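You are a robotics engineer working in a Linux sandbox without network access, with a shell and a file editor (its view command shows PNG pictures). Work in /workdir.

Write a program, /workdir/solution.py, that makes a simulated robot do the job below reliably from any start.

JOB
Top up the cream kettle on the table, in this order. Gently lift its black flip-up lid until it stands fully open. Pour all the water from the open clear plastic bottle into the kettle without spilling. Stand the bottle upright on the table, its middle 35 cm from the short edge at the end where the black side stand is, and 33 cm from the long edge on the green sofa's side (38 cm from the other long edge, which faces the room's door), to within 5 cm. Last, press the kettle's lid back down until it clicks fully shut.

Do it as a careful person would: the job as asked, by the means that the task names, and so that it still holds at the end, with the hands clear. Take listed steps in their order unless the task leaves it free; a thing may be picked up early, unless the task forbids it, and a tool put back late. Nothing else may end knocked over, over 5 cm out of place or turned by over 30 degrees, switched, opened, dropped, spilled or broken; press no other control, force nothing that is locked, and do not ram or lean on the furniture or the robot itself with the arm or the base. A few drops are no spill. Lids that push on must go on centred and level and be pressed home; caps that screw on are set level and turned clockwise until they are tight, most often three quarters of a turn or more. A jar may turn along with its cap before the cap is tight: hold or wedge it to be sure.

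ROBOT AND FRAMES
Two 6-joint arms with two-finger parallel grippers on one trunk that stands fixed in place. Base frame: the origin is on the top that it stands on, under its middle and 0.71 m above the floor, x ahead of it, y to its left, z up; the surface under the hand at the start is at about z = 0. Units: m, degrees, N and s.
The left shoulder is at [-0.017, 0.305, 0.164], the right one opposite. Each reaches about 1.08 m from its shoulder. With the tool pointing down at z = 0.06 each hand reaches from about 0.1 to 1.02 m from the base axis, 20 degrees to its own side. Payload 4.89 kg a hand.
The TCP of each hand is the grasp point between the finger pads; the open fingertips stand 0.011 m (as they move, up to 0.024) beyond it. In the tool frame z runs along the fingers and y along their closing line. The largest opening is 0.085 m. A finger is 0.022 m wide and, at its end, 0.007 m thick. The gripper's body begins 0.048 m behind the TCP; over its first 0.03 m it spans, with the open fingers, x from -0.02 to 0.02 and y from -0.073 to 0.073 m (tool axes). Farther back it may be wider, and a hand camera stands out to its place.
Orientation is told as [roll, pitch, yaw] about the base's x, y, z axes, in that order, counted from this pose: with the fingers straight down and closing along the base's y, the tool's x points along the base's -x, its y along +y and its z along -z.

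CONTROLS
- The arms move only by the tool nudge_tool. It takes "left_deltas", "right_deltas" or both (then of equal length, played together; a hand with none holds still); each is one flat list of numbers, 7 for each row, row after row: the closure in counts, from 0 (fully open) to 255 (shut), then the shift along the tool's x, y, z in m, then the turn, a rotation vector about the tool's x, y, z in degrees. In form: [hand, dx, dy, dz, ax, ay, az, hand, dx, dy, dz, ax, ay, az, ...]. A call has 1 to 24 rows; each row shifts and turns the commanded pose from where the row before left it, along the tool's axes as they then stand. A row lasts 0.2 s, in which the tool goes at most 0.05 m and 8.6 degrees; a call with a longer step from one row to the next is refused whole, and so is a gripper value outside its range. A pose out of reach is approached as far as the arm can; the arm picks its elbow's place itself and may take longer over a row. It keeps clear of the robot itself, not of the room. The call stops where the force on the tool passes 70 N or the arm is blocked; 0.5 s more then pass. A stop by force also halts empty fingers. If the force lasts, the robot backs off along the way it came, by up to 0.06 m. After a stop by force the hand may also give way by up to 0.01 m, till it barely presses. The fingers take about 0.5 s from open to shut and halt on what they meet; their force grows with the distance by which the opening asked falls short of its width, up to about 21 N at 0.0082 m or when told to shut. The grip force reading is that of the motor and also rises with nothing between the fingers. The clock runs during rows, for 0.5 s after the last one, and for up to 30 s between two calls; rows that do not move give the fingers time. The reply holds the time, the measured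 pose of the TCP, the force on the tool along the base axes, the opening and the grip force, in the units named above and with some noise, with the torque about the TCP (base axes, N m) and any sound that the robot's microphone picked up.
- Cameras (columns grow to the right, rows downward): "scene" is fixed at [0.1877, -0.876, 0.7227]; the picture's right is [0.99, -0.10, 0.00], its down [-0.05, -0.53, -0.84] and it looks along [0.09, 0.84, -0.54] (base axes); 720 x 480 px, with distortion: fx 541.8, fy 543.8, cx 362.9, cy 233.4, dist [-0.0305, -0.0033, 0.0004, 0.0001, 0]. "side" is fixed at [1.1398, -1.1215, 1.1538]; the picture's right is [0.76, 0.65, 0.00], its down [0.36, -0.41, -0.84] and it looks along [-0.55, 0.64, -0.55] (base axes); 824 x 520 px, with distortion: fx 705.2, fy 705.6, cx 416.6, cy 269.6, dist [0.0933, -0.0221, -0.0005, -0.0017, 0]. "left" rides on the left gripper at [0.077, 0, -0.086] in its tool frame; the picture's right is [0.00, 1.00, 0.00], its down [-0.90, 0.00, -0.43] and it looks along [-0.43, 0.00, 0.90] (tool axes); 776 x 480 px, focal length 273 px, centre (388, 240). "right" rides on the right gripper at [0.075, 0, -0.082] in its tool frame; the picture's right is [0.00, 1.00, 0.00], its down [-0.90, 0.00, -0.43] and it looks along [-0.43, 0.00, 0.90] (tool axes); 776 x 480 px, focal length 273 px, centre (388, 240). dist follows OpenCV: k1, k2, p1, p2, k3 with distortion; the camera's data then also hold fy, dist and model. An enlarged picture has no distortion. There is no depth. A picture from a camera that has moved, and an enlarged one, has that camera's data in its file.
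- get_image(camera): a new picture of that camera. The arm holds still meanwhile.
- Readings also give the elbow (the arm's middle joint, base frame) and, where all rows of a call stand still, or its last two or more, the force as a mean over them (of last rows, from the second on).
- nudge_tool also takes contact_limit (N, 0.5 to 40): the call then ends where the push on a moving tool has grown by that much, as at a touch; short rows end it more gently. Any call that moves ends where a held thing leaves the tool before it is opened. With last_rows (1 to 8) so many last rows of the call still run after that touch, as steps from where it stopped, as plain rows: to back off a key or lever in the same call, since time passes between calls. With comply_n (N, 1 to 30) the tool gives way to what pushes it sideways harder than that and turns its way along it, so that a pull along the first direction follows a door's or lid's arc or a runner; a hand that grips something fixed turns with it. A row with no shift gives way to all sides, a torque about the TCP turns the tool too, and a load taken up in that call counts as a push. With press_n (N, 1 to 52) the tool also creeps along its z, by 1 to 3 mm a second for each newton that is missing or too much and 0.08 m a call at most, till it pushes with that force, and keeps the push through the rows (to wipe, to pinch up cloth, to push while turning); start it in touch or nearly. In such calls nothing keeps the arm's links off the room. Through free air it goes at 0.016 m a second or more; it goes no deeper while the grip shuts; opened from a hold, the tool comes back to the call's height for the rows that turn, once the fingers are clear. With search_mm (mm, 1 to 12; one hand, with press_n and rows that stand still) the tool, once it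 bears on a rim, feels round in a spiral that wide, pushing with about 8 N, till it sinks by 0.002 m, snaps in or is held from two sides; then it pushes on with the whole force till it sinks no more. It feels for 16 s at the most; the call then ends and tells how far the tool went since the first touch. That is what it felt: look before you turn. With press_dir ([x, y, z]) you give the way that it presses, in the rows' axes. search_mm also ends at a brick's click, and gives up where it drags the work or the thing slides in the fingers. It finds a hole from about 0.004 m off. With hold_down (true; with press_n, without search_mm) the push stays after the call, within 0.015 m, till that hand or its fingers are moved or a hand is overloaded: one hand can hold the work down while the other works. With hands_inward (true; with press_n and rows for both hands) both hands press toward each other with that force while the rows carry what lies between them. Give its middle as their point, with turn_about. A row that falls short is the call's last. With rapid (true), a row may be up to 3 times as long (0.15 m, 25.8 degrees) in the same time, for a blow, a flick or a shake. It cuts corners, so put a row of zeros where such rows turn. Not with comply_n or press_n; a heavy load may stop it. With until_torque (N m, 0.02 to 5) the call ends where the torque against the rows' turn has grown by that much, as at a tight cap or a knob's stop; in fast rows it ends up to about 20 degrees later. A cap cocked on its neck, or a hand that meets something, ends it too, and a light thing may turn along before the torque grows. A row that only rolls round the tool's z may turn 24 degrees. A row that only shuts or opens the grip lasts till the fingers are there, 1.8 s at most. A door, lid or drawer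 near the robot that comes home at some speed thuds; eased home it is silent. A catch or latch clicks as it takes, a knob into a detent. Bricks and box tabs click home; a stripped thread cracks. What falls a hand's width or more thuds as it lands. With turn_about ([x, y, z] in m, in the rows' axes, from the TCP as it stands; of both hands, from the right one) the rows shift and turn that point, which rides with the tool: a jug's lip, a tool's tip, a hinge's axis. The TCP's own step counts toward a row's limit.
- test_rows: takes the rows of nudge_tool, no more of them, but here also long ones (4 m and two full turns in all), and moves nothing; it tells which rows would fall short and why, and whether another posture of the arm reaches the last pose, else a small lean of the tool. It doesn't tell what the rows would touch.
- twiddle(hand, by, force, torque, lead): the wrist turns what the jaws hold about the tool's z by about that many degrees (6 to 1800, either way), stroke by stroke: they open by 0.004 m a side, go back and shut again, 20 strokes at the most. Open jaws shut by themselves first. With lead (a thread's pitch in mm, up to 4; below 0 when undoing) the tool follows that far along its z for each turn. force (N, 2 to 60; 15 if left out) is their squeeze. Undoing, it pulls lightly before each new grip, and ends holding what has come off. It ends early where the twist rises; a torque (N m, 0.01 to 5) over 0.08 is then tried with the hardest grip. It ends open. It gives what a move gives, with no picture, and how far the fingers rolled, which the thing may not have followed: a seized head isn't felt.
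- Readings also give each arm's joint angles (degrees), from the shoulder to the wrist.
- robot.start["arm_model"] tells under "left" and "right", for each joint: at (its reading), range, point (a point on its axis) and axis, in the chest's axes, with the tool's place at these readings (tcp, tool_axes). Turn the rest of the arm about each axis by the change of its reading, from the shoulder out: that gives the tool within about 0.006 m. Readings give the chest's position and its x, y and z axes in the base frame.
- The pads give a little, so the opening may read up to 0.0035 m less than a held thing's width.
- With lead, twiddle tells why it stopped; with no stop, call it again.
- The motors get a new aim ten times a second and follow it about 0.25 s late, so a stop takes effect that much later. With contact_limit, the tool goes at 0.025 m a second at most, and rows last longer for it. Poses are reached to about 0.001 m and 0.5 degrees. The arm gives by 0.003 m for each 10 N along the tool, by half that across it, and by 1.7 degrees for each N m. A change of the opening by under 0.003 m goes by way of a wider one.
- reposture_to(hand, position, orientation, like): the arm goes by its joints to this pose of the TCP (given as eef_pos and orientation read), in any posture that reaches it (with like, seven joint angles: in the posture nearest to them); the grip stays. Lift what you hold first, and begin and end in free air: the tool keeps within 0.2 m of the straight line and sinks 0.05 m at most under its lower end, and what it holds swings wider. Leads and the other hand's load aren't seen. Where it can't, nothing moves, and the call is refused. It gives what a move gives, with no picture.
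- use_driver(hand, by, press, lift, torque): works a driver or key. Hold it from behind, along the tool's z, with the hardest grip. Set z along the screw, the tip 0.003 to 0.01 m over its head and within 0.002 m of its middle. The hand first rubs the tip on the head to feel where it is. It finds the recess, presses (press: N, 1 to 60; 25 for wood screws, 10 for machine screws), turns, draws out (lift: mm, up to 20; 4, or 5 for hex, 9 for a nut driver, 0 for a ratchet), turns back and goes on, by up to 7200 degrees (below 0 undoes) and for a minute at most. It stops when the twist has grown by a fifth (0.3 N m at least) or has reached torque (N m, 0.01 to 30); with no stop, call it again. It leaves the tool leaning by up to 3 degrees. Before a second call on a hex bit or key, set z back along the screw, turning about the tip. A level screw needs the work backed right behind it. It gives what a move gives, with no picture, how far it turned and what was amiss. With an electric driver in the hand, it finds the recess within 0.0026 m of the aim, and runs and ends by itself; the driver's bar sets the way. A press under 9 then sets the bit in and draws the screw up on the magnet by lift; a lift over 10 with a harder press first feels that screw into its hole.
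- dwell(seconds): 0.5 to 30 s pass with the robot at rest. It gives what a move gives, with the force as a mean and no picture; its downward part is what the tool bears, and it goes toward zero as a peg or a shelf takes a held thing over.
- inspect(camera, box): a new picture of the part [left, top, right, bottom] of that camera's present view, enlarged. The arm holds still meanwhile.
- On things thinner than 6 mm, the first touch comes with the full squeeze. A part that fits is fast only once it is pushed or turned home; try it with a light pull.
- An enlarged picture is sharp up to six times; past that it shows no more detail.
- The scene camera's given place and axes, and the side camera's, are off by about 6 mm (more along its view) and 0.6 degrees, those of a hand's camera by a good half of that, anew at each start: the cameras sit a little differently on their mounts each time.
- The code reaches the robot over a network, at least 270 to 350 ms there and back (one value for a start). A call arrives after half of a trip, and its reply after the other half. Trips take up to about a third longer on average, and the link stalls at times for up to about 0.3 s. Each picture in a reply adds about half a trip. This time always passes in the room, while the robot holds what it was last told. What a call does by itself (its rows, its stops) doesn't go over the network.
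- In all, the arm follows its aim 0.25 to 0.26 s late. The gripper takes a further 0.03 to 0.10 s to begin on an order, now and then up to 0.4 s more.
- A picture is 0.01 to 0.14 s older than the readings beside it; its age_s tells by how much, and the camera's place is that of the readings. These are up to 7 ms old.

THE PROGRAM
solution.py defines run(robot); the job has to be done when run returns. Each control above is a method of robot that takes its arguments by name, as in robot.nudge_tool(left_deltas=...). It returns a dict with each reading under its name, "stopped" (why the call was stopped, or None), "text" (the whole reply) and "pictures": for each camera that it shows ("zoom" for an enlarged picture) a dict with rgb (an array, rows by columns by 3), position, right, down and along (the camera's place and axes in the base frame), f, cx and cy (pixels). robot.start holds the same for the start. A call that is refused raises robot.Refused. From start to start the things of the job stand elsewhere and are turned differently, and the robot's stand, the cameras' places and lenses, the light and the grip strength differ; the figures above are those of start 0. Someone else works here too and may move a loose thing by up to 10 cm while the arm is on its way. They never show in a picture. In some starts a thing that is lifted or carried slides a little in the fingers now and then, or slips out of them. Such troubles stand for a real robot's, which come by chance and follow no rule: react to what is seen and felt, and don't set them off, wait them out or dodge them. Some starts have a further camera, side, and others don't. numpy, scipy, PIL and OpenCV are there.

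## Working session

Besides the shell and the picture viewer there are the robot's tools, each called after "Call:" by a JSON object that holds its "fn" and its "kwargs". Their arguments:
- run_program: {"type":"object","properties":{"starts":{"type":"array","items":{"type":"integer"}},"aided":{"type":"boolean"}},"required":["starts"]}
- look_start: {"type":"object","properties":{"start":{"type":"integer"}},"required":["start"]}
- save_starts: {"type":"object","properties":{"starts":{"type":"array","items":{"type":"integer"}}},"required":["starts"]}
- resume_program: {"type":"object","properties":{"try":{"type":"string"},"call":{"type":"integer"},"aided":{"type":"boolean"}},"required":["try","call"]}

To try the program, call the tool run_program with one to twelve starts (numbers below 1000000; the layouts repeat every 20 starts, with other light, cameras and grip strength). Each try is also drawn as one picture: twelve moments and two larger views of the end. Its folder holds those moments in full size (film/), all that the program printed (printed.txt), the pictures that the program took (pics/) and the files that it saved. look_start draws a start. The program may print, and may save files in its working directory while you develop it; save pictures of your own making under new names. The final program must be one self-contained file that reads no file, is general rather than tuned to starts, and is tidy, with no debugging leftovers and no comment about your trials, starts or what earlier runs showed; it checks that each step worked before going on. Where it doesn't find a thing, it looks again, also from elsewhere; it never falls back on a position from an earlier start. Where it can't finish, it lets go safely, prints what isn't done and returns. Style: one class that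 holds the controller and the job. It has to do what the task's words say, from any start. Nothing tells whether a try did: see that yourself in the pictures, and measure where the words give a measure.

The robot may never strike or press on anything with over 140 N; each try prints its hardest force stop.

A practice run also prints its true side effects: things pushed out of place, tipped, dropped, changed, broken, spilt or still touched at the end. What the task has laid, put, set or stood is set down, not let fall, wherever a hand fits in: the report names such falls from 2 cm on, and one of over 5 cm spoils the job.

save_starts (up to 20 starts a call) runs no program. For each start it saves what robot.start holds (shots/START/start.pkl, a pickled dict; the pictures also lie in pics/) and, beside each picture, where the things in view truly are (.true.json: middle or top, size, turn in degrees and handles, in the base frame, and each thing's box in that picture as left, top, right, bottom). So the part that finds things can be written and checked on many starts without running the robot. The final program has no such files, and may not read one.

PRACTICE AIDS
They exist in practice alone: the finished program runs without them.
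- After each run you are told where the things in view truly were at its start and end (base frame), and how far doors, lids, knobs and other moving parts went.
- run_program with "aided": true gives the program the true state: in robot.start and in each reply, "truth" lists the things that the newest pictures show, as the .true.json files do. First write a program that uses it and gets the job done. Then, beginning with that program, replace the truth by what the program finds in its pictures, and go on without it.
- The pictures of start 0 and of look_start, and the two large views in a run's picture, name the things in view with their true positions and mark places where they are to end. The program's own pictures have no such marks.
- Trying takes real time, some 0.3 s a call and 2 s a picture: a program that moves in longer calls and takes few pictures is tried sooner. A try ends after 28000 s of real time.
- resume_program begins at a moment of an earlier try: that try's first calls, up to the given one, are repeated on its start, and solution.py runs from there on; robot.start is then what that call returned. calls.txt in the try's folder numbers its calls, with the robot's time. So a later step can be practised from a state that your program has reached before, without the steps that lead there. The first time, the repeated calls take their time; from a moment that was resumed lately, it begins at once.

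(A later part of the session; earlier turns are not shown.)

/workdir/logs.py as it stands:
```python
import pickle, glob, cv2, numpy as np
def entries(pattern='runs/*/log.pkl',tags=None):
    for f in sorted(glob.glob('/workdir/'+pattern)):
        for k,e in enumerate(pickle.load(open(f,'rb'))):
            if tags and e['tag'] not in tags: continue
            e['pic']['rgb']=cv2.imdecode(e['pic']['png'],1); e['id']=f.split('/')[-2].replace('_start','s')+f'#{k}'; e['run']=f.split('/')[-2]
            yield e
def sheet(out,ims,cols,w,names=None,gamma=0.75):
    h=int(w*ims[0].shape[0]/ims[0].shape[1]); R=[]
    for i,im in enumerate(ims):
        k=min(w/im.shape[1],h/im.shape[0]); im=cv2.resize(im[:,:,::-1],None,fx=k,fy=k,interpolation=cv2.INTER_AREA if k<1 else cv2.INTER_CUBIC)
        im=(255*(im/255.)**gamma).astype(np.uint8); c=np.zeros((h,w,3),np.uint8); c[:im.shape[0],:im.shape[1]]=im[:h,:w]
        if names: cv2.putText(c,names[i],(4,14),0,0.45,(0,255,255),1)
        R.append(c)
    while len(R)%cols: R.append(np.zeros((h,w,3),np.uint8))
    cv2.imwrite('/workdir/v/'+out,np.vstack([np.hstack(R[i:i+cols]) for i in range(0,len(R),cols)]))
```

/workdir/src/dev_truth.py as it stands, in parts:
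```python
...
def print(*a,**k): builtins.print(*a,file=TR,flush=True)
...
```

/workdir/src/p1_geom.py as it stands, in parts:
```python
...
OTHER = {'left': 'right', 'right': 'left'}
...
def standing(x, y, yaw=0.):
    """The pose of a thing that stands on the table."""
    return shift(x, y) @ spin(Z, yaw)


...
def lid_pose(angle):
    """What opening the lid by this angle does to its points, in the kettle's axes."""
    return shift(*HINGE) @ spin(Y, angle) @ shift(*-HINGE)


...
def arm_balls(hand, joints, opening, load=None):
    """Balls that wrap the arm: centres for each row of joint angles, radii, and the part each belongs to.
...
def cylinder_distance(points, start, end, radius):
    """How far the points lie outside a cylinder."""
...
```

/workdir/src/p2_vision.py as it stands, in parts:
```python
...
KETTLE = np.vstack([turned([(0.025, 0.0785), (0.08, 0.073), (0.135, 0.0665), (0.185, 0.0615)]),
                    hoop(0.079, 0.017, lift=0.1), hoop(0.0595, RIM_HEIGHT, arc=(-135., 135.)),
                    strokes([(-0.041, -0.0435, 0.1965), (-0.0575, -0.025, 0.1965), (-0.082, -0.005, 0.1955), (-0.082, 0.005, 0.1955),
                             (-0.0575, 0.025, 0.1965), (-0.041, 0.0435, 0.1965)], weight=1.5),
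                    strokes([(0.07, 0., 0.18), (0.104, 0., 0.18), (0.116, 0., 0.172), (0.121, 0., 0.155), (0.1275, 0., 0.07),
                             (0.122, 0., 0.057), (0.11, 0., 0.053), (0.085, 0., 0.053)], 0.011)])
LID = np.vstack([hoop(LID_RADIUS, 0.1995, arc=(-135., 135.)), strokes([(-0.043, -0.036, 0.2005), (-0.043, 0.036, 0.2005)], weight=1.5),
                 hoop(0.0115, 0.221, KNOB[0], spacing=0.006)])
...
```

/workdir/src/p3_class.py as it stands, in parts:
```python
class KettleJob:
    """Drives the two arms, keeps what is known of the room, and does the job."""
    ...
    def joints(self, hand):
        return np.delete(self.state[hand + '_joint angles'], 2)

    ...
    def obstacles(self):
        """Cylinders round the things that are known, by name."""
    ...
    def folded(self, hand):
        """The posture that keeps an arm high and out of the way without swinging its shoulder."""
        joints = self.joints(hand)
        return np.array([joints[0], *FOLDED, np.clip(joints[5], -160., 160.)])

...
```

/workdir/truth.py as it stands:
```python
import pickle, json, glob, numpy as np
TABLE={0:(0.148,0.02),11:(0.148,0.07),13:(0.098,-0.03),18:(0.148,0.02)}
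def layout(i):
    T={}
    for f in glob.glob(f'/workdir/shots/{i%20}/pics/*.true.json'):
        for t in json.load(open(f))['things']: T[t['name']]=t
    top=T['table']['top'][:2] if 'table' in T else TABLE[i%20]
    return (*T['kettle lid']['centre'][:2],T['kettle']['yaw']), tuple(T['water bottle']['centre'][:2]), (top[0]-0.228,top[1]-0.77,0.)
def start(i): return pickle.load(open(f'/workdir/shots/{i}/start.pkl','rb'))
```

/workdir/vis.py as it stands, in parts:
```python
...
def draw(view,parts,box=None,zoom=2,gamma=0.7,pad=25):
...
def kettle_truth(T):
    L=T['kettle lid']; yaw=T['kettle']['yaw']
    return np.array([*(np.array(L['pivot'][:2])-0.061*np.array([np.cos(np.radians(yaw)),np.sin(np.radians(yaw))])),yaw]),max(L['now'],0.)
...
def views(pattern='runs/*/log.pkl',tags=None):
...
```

View /workdir/start0/pics/000_side.png

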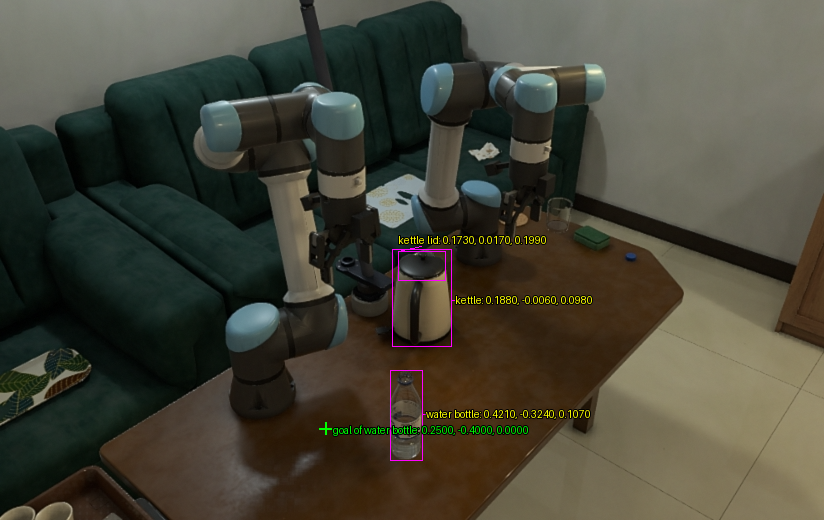

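View /workdir/start0/pics/000_scene.png

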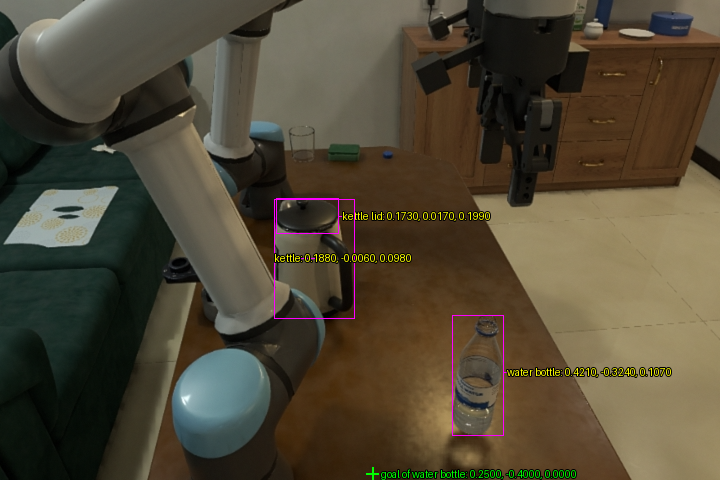

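View /workdir/v/a0.jpg

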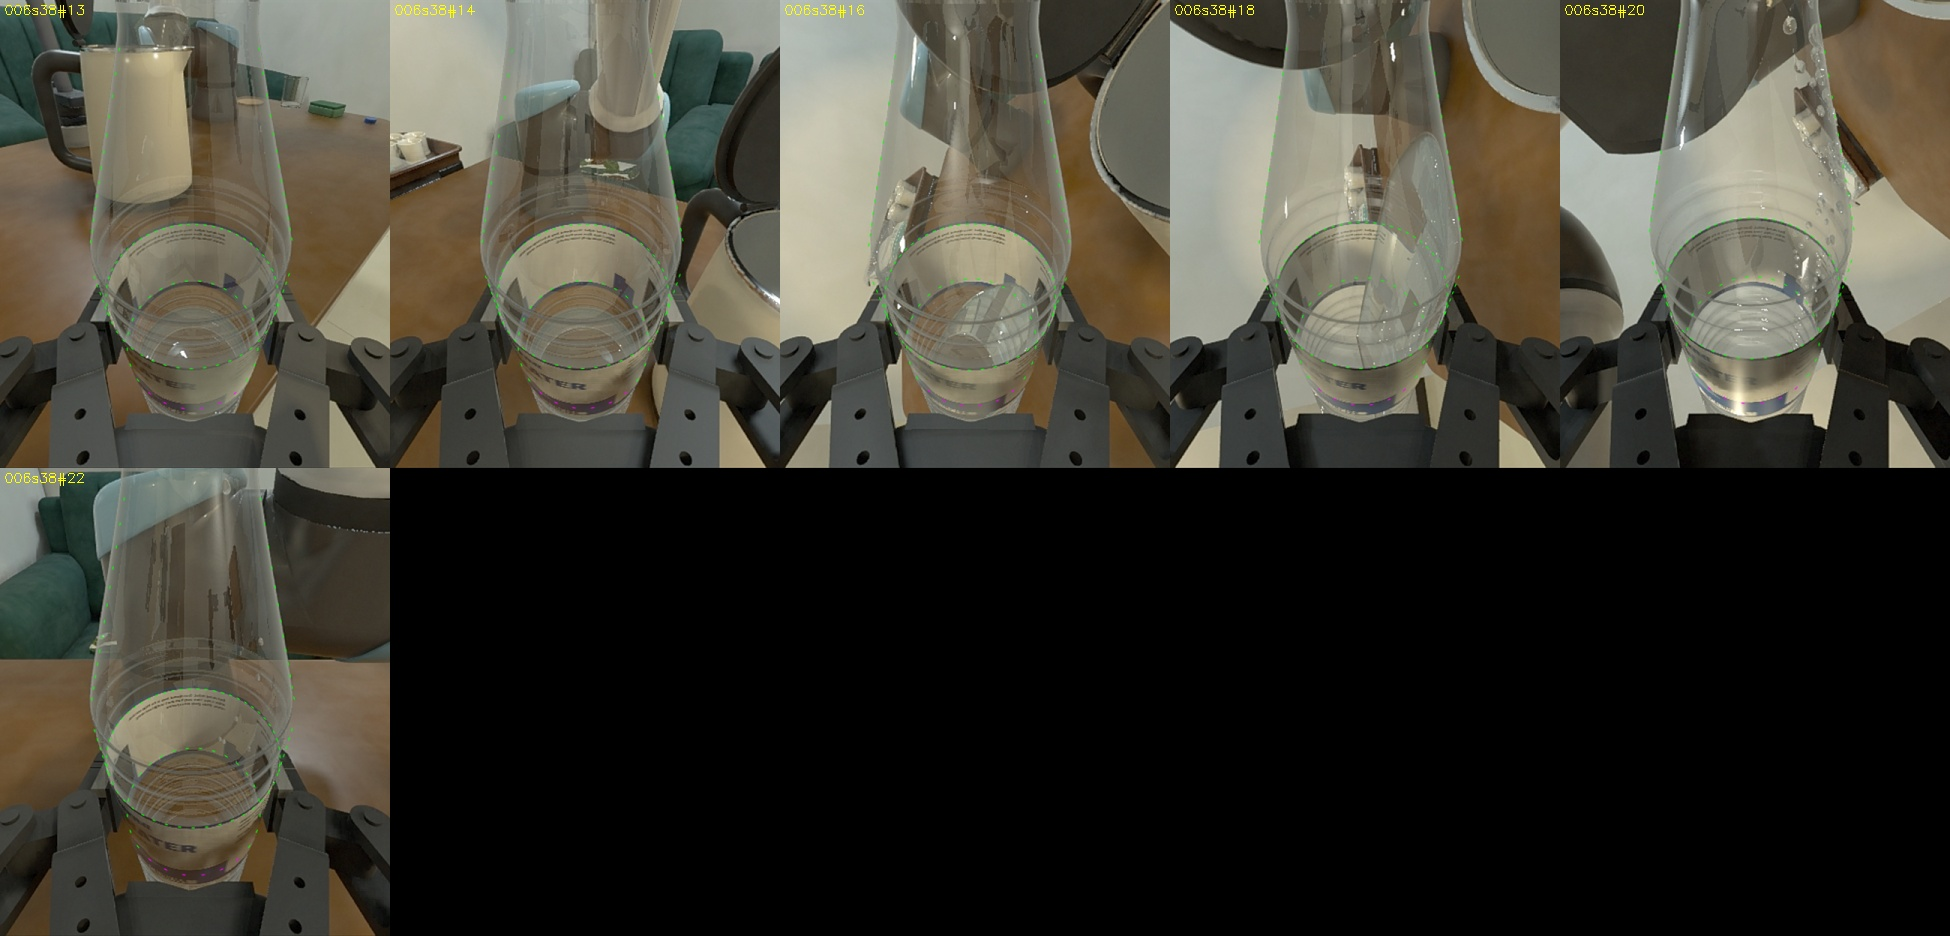

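```bash
cd /workdir && ls runs/006_start28; cut -c1-220 runs/006_start28/trace.txt | head -60; cat why.py; python3 -c "
from truth import *
for i in range(20): print(i, layout(i))"
```

```text
calls.txt
film
film.png
log.pkl
pics
printed.txt
solution.py
trace.txt
  2.7 l 9  [0.1, -0.8, -0.1] 0.0851 lid -0.0 k [0.232, -0.176, 0.098] b [0.457, -0.457, 0.107] 0  
  5.8 r 9  [-0.1, -0.4, -0.5] 0.0852 lid -0.0 k [0.232, -0.176, 0.098] b [0.457, -0.457, 0.107] 0  
table {'name': 'table', 'top': [0.149, -0.03, 0.0], 'size': [1.48, 0.453], 'yaw': 90.0}
  10.2 l 11  [-0.1, -0.1, -0.3] 0.0851 lid -0.0 k [0.232, -0.176, 0.098] b [0.457, -0.457, 0.107] 0  
  13.8 r 14  [0.2, 0.8, -0.3] 0.0852 lid -0.0 k [0.232, -0.176, 0.098] b [0.457, -0.457, 0.107] 0  
  16.7 r 8  [0.3, 0.8, -0.6] 0.0852 lid -0.0 k [0.232, -0.176, 0.098] b [0.457, -0.457, 0.107] 0  
  19.2 r 6  [0.8, -0.1, 0.0] 0.05 lid -0.0 k [0.232, -0.176, 0.098] b [0.457, -0.457, 0.107] 0  
  20.9 r 4  [0.0, 0.2, 0.7] 0.05 lid -0.0 k [0.232, -0.176, 0.098] b [0.457, -0.457, 0.107] 0  
  22.5 r 3  [-0.1, 0.6, -0.6] 0.0235 lid 0.0 k [0.232, -0.176, 0.098] b [0.457, -0.457, 0.107] 0  
  24.5 r 6  [3.3, 0.3, 1.3] 0.0235 lid 8.0 k [0.232, -0.176, 0.098] b [0.457, -0.457, 0.107] 0  
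  27.0 r 8  [-0.6, 0.1, -0.2] 0.0235 lid 21.9 k [0.232, -0.176, 0.098] b [0.457, -0.457, 0.107] 0  
  29.6 r 9  [-0.2, 0.0, -0.5] 0.0235 lid 36.7 k [0.232, -0.176, 0.098] b [0.457, -0.457, 0.107] 0  
  32.2 r 9  [0.1, 0.9, -0.6] 0.0235 lid 50.1 k [0.232, -0.176, 0.098] b [0.457, -0.457, 0.107] 0  
  34.8 r 9  [0.6, -2.3, 0.8] 0.0235 lid 64.4 k [0.232, -0.176, 0.098] b [0.457, -0.457, 0.107] 0  
  37.2 r 8  [0.8, 2.3, -1.0] 0.0235 lid 75.9 k [0.232, -0.176, 0.098] b [0.457, -0.457, 0.107] 0  
  39.4 r 6  [4.0, -1.0, 3.8] 0.0235 lid 82.0 k [0.231, -0.176, 0.098] b [0.457, -0.457, 0.107] 0  
  41.6 r 3  [0.2, 0.3, -0.3] 0.0852 lid 81.9 k [0.232, -0.176, 0.098] b [0.457, -0.457, 0.107] 0  
  44.1 r 8  [-0.3, 0.8, -0.6] 0.0852 lid 81.9 k [0.232, -0.176, 0.098] b [0.457, -0.457, 0.107] 0  
pours {('left', 12.0): np.float64(5.53024709450743), ('left', 24.0): np.float64(6.982967653127734), ('right', 12.0): np.float64(6.270606408901645), ('right', 24.0): np.float64(8.162970544520244)} ('right', 12.0)
pours {('left', 12.0): np.float64(5.53024709450743), ('left', 24.0): np.float64(6.982967653127734), ('right', 12.0): np.float64(6.270606408901645), ('right', 24.0): np.float64(8.162970544520244)} ('right', 12.0)
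pours {('left', 12.0): np.float64(5.53024709450743), ('left', 24.0): np.float64(6.982967653127734), ('right', 12.0): np.float64(6.270606408901645), ('right', 24.0): np.float64(8.162970544520244)} ('right', 12.0)
pours {('left', 12.0): np.float64(5.53024709450743), ('left', 24.0): np.float64(6.982967653127734), ('right', 12.0): np.float64(6.270606408901645), ('right', 24.0): np.float64(8.162970544520244)} ('right', 12.0)
pours {('left', 12.0): np.float64(5.53024709450743), ('left', 24.0): np.float64(6.982967653127734), ('right', 12.0): np.float64(6.270606408901645), ('right', 24.0): np.float64(8.162970544520244)} ('right', 12.0)
pours {('left', 12.0): np.float64(5.53024709450743), ('left', 24.0): np.float64(6.982967653127734), ('right', 12.0): np.float64(6.270606408901645), ('right', 24.0): np.float64(8.162970544520244)} ('right', 12.0)
  411.2 r 4  [0.2, 0.0, 0.5] 0.0852 lid 81.9 k [0.232, -0.176, 0.098] b [0.457, -0.457, 0.107] 0  
  414.1 r 8  [0.3, -0.3, 0.9] 0.0852 lid 81.9 k [0.232, -0.176, 0.098] b [0.457, -0.457, 0.107] 0  
  416.6 r 6  [-1.0, -0.2, -0.5] 0.0505 lid 81.9 k [0.232, -0.176, 0.098] b [0.457, -0.457, 0.107] 0  
  418.2 r 4  [-0.4, 0.1, 0.3] 0.0505 lid 81.9 k [0.232, -0.176, 0.098] b [0.457, -0.457, 0.107] 0  
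  419.8 r 3  [0.2, -0.9, 0.4] 0.0236 lid 81.6 k [0.231, -0.176, 0.098] b [0.457, -0.457, 0.107] 0  
  422.6 r 9  [-0.8, -0.6, -1.1] 0.0236 lid 67.2 k [0.231, -0.176, 0.098] b [0.457, -0.457, 0.107] 0  
  425.2 r 9  [-0.5, -1.5, 0.3] 0.0236 lid 53.2 k [0.231, -0.176, 0.098] b [0.457, -0.457, 0.107] 0  
  427.8 r 9  [-1.2, -1.0, -0.1] 0.0236 lid 39.5 k [0.231, -0.176, 0.098] b [0.457, -0.457, 0.107] 0  
  430.5 r 9  [-3.3, 2.8, 0.4] 0.0236 lid 25.1 k [0.231, -0.176, 0.098] b [0.457, -0.457, 0.107] 0  
  432.9 r 8  [-2.2, -3.5, -0.2] 0.0236 lid 11.3 k [0.231, -0.176, 0.098] b [0.457, -0.457, 0.107] 0  
  435.0 r 6  [-0.3, 0.1, -0.4] 0.0236 lid 3.2 k [0.231, -0.176, 0.098] b [0.457, -0.457, 0.107] 0  
  436.8 r 5  [-5.6, 0.6, 5.3] 0.0236 lid -0.0 k [0.231, -0.176, 0.098] b [0.457, -0.457, 0.107] 0  ['heard: click']
  438.8 r 3  [-0.2, -0.3, 0.1] 0.0499 lid -0.0 k [0.231, -0.176, 0.098] b [0.457, -0.457, 0.107] 0  
  440.8 r 6  [0.1, -0.7, -0.4] 0.0499 lid -0.0 k [0.231, -0.176, 0.098] b [0.457, -0.457, 0.107] 0  
  442.6 r 3  [0.3, 0.0, 0.5] 0.0 lid -0.0 k [0.231, -0.176, 0.098] b [0.457, -0.457, 0.107] 0  
  447.9 r 23 stopped in row 22 (right hand): the force on the tool changed by as much as was asked; the commanded pose now lies on the row's line, as far along as the tool got [0.1, 0.4, 0.5] 0.0 lid -0.0 k [0.231, -0.17
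  450.5 r 9  [-1.0, -1.0, -0.1] 0.0 lid -0.0 k [0.231, -0.176, 0.098] b [0.457, -0.457, 0.107] 0  
  452.6 r 3  [-0.1, 0.7, -0.6] 0.0853 lid -0.0 k [0.231, -0.176, 0.098] b [0.457, -0.457, 0.107] 0  
  456.7 r 14  [-0.3, 0.2, 0.1] 0.0853 lid -0.0 k [0.231, -0.176, 0.098] b [0.457, -0.457, 0.107] 0  
def why(j,hand,poses,load=None,opening=0.064,touch=()):
    Q=inverse(hand,poses)
    if np.isnan(Q).any(): return 'ik%d'%np.flatnonzero(np.isnan(Q[:,0]))[0]
    if np.abs(np.diff(Q,axis=0)).max()>70: return 'jump'
    c,r,p=arm_balls(hand,Q,opening,load); best=(9,)
    for n,cs in j.obstacles().items():
        if n=='bottle' and load is not None: continue
        for k,cy in enumerate(cs):
            d=cylinder_distance(c,*cy)-r; d[:,p=='base']=1
            if n in touch: d[:,p=='hand']=1
            a,b=np.unravel_index(d.argmin(),d.shape); best=min(best,(d[a,b],f'{p[b][:2]}{b}/{n[0]}{k}@{a}'))
    g=j.clearance(hand,Q,load=load,other=j.folded(OTHER[hand]),opening=opening,touch=touch).min()
    if g>0.01: return 'OK%d'%(g*1000)
    return (best[1] if best[0]<g+1e-4 else 'self')+':%d'%(g*1000)
0 ((0.173, 0.017, -58.0), (0.421, -0.324), (-0.08000000000000002, -0.75, 0.0))
1 ((0.255, -0.073, 42.0), (0.512, -0.226), (-0.13, -0.75, 0.0))
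2 ((0.118, 0.125, 23.0), (0.383, -0.026), (-0.08000000000000002, -0.55, 0.0))
3 ((0.184, -0.188, 69.0), (0.393, -0.289), (-0.07900000000000001, -0.75, 0.0))
4 ((0.199, -0.016, 27.0), (0.434, 0.018), (-0.08000000000000002, -0.55, 0.0))
5 ((0.224, -0.122, 124.0), (0.576, -0.37), (-0.08000000000000002, -0.75, 0.0))
6 ((0.191, -0.161, 20.0), (0.562, -0.136), (-0.07900000000000001, -0.8, 0.0))
7 ((0.175, -0.157, 95.0), (0.435, -0.074), (-0.08000000000000002, -0.75, 0.0))
8 ((0.26, -0.175, -176.0), (0.457, -0.457), (-0.07900000000000001, -0.8, 0.0))
9 ((0.226, -0.046, -24.0), (0.493, -0.141), (-0.07900000000000001, -0.8, 0.0))
10 ((0.224, 0.05, 55.0), (0.475, -0.174), (-0.08000000000000002, -0.7, 0.0))
11 ((0.204, 0.031, -26.0), (0.499, -0.125), (-0.08000000000000002, -0.7, 0.0))
12 ((0.255, 0.259, -74.0), (0.506, -0.598), (-0.08000000000000002, -0.85, 0.0))
13 ((0.149, -0.01, -144.0), (0.526, -0.409), (-0.13, -0.8, 0.0))
14 ((0.44, 0.066, 97.0), (0.519, -0.288), (-0.07900000000000001, -0.8, 0.0))
15 ((0.2, -0.173, 175.0), (0.443, -0.082), (-0.08000000000000002, -0.7, 0.0))
16 ((0.318, -0.058, -143.0), (0.301, -0.334), (-0.08000000000000002, -0.75, 0.0))
17 ((0.254, -0.032, -100.0), (0.574, -0.089), (-0.07900000000000001, -0.75, 0.0))
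18 ((0.305, -0.032, -135.0), (0.599, -0.204), (-0.08000000000000002, -0.75, 0.0))
19 ((0.272, -0.09, 61.0), (0.371, -0.38), (-0.08000000000000002, -0.75, 0.0))
```

```bash
cd /workdir && cat > t8.py <<'E'
import glob,re,numpy as np
for f in sorted(glob.glob('runs/00[56]*/trace.txt')):
    prev=None; out=[]; t0=None
    for l in open(f):
        m=re.search(r'^\s+([\d.]+) (\w) (\d+).* b \[(.*?)\] (\S+) \[\s*(-?\d+)\.\s+(-?\d+)\.\s+(-?\d+)\.\s*\]',l)
        if not m: continue
        p=np.array(m.groups()[5:],float); t=float(m[1]); t0=t0 or t
        if prev is not None and np.linalg.norm(p-prev)>2.5: out.append(f't{t-t0:.0f} tilt{m[5]} z{m[4].split(",")[2]} d{(p-prev).astype(int)}')
        prev=p
    print(f.split('/')[1],out)
E
python3 t8.py; cat > t9.py <<'E'
import sys,time,types,numpy as np
from truth import *
exec(open('src/p1_geom.py').read()+open('src/p3_class.py').read())
for i in range(20):
    j=KettleJob(types.SimpleNamespace(start=start(i))); k,b,T=layout(i); j.kettle,j.bottle,j.table=np.array(k),np.array(b),T; j.lid=82
    s=''
    for h in OTHER:
        q=np.tile(j.folded(h),(116,1)); q[:,0]=np.arange(-100,131,2)
        c,r,p=arm_balls(h,q,0.085); m=p=='shoulder'
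        g=np.min([(cylinder_distance(c[:,m],*cy)-r[m]).min(1) for n,cs in j.obstacles().items() for cy in cs if n!='sundries'],0)
        s+=f' {h} q1={j.joints(h)[0]:.0f} min {g.min()*1000:.0f} at {q[g.argmin(),0]:.0f};'
    print(i,s)
E
python3 t9.py; cat runs/006_start30/printed.txt; grep -n "contact_limit" runs/006_start30/calls.txt | cut -c1-300
```

```text
005_start0 []
005_start2 []
005_start3 ['t18 tilt55 z 0.223 d[-7  0 -2]', 't51 tilt122 z 0.281 d[ 4  0 -6]', 't63 tilt59 z 0.231 d[ 1  0 -6]', 't85 tilt0 z 0.107 d[1 0 4]']
005_start4 []
005_start5 []
005_start6 ['t10 tilt4 z 0.256 d[-11   0  -4]', 't101 tilt4 z 0.221 d[-4  0 -5]', 't110 tilt3 z 0.136 d[-3  0 -3]', 't118 tilt2 z 0.107 d[0 0 4]']
006_start27 []
006_start28 []
006_start29 []
006_start30 ['t15 tilt55 z 0.224 d[-3  0 -2]', 't82 tilt0 z 0.107 d[2 0 3]']
006_start31 ['t96 tilt1 z 0.138 d[-3  0 -5]']
006_start32 ['t7 tilt3 z 0.173 d[-10  -1  -1]', 't89 tilt1 z 0.14 d[-2  0 -2]']
006_start33 []
006_start34 []
006_start35 []
006_start36 []
006_start37 []
006_start38 ['t41 tilt104 z 0.261 d[ 3  0 -1]', 't84 tilt1 z 0.107 d[1 0 7]']
0  left q1=34 min 120 at -14; right q1=-25 min 122 at -76;
1  left q1=40 min 159 at 10; right q1=-26 min 101 at -26;
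2  left q1=-16 min 17 at -12; right q1=35 min 131 at 12;
3  left q1=39 min 159 at 10; right q1=0 min -37 at -30;
4  left q1=28 min 159 at 10; right q1=12 min 131 at 12;
5  left q1=38 min 159 at 10; right q1=-24 min 55 at -28;
6  left q1=37 min 159 at 10; right q1=-20 min 8 at -26;
7  left q1=43 min 159 at 10; right q1=-9 min -5 at -30;
8  left q1=40 min 159 at 10; right q1=-38 min 16 at -18;
9  left q1=40 min 159 at 10; right q1=-4 min 122 at -24;
10  left q1=28 min 118 at -24; right q1=15 min 131 at 12;
11  left q1=31 min 128 at -20; right q1=-3 min 131 at 12;
12  left q1=36 min -36 at -60; right q1=0 min 131 at 12;
13  left q1=38 min 152 at -12; right q1=0 min 106 at 2;
14  left q1=28 min 159 at 10; right q1=-3 min 131 at 12;
15  left q1=42 min 159 at 10; right q1=-24 min 2 at -30;
16  left q1=39 min 159 at 10; right q1=-18 min 5 at -70;
17  left q1=36 min 159 at 10; right q1=0 min 87 at -32;
18  left q1=26 min 159 at 10; right q1=-12 min 109 at -28;
19  left q1=34 min 159 at 10; right q1=-47 min 62 at -82;
```

```bash
cd /workdir && cat > t10.py <<'E'
from vis import *
ims=[];names=[]
for r in ('005_start0','005_start3','006_start30','006_start32','006_start34','006_start37'):
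  n=0
  for e in views(f'runs/{r}/log.pkl',('kettle',)):
    k,a=kettle_truth(e['T']); v=e['v']; dist=np.linalg.norm(v['position']-(*k[:2],.2))
    if any(l is not None for l in e['load'].values()):
        n+=1
        if n in(1,3): ims.append(draw(v,[(KETTLE,standing(*k)),(LID,standing(*k)@lid_pose(a))],zoom=480)); names.append(e['id'])
sheet('a0.jpg',ims,4,480,names,gamma=1)
E
python3 t10.py
```

```text
(no output)
```

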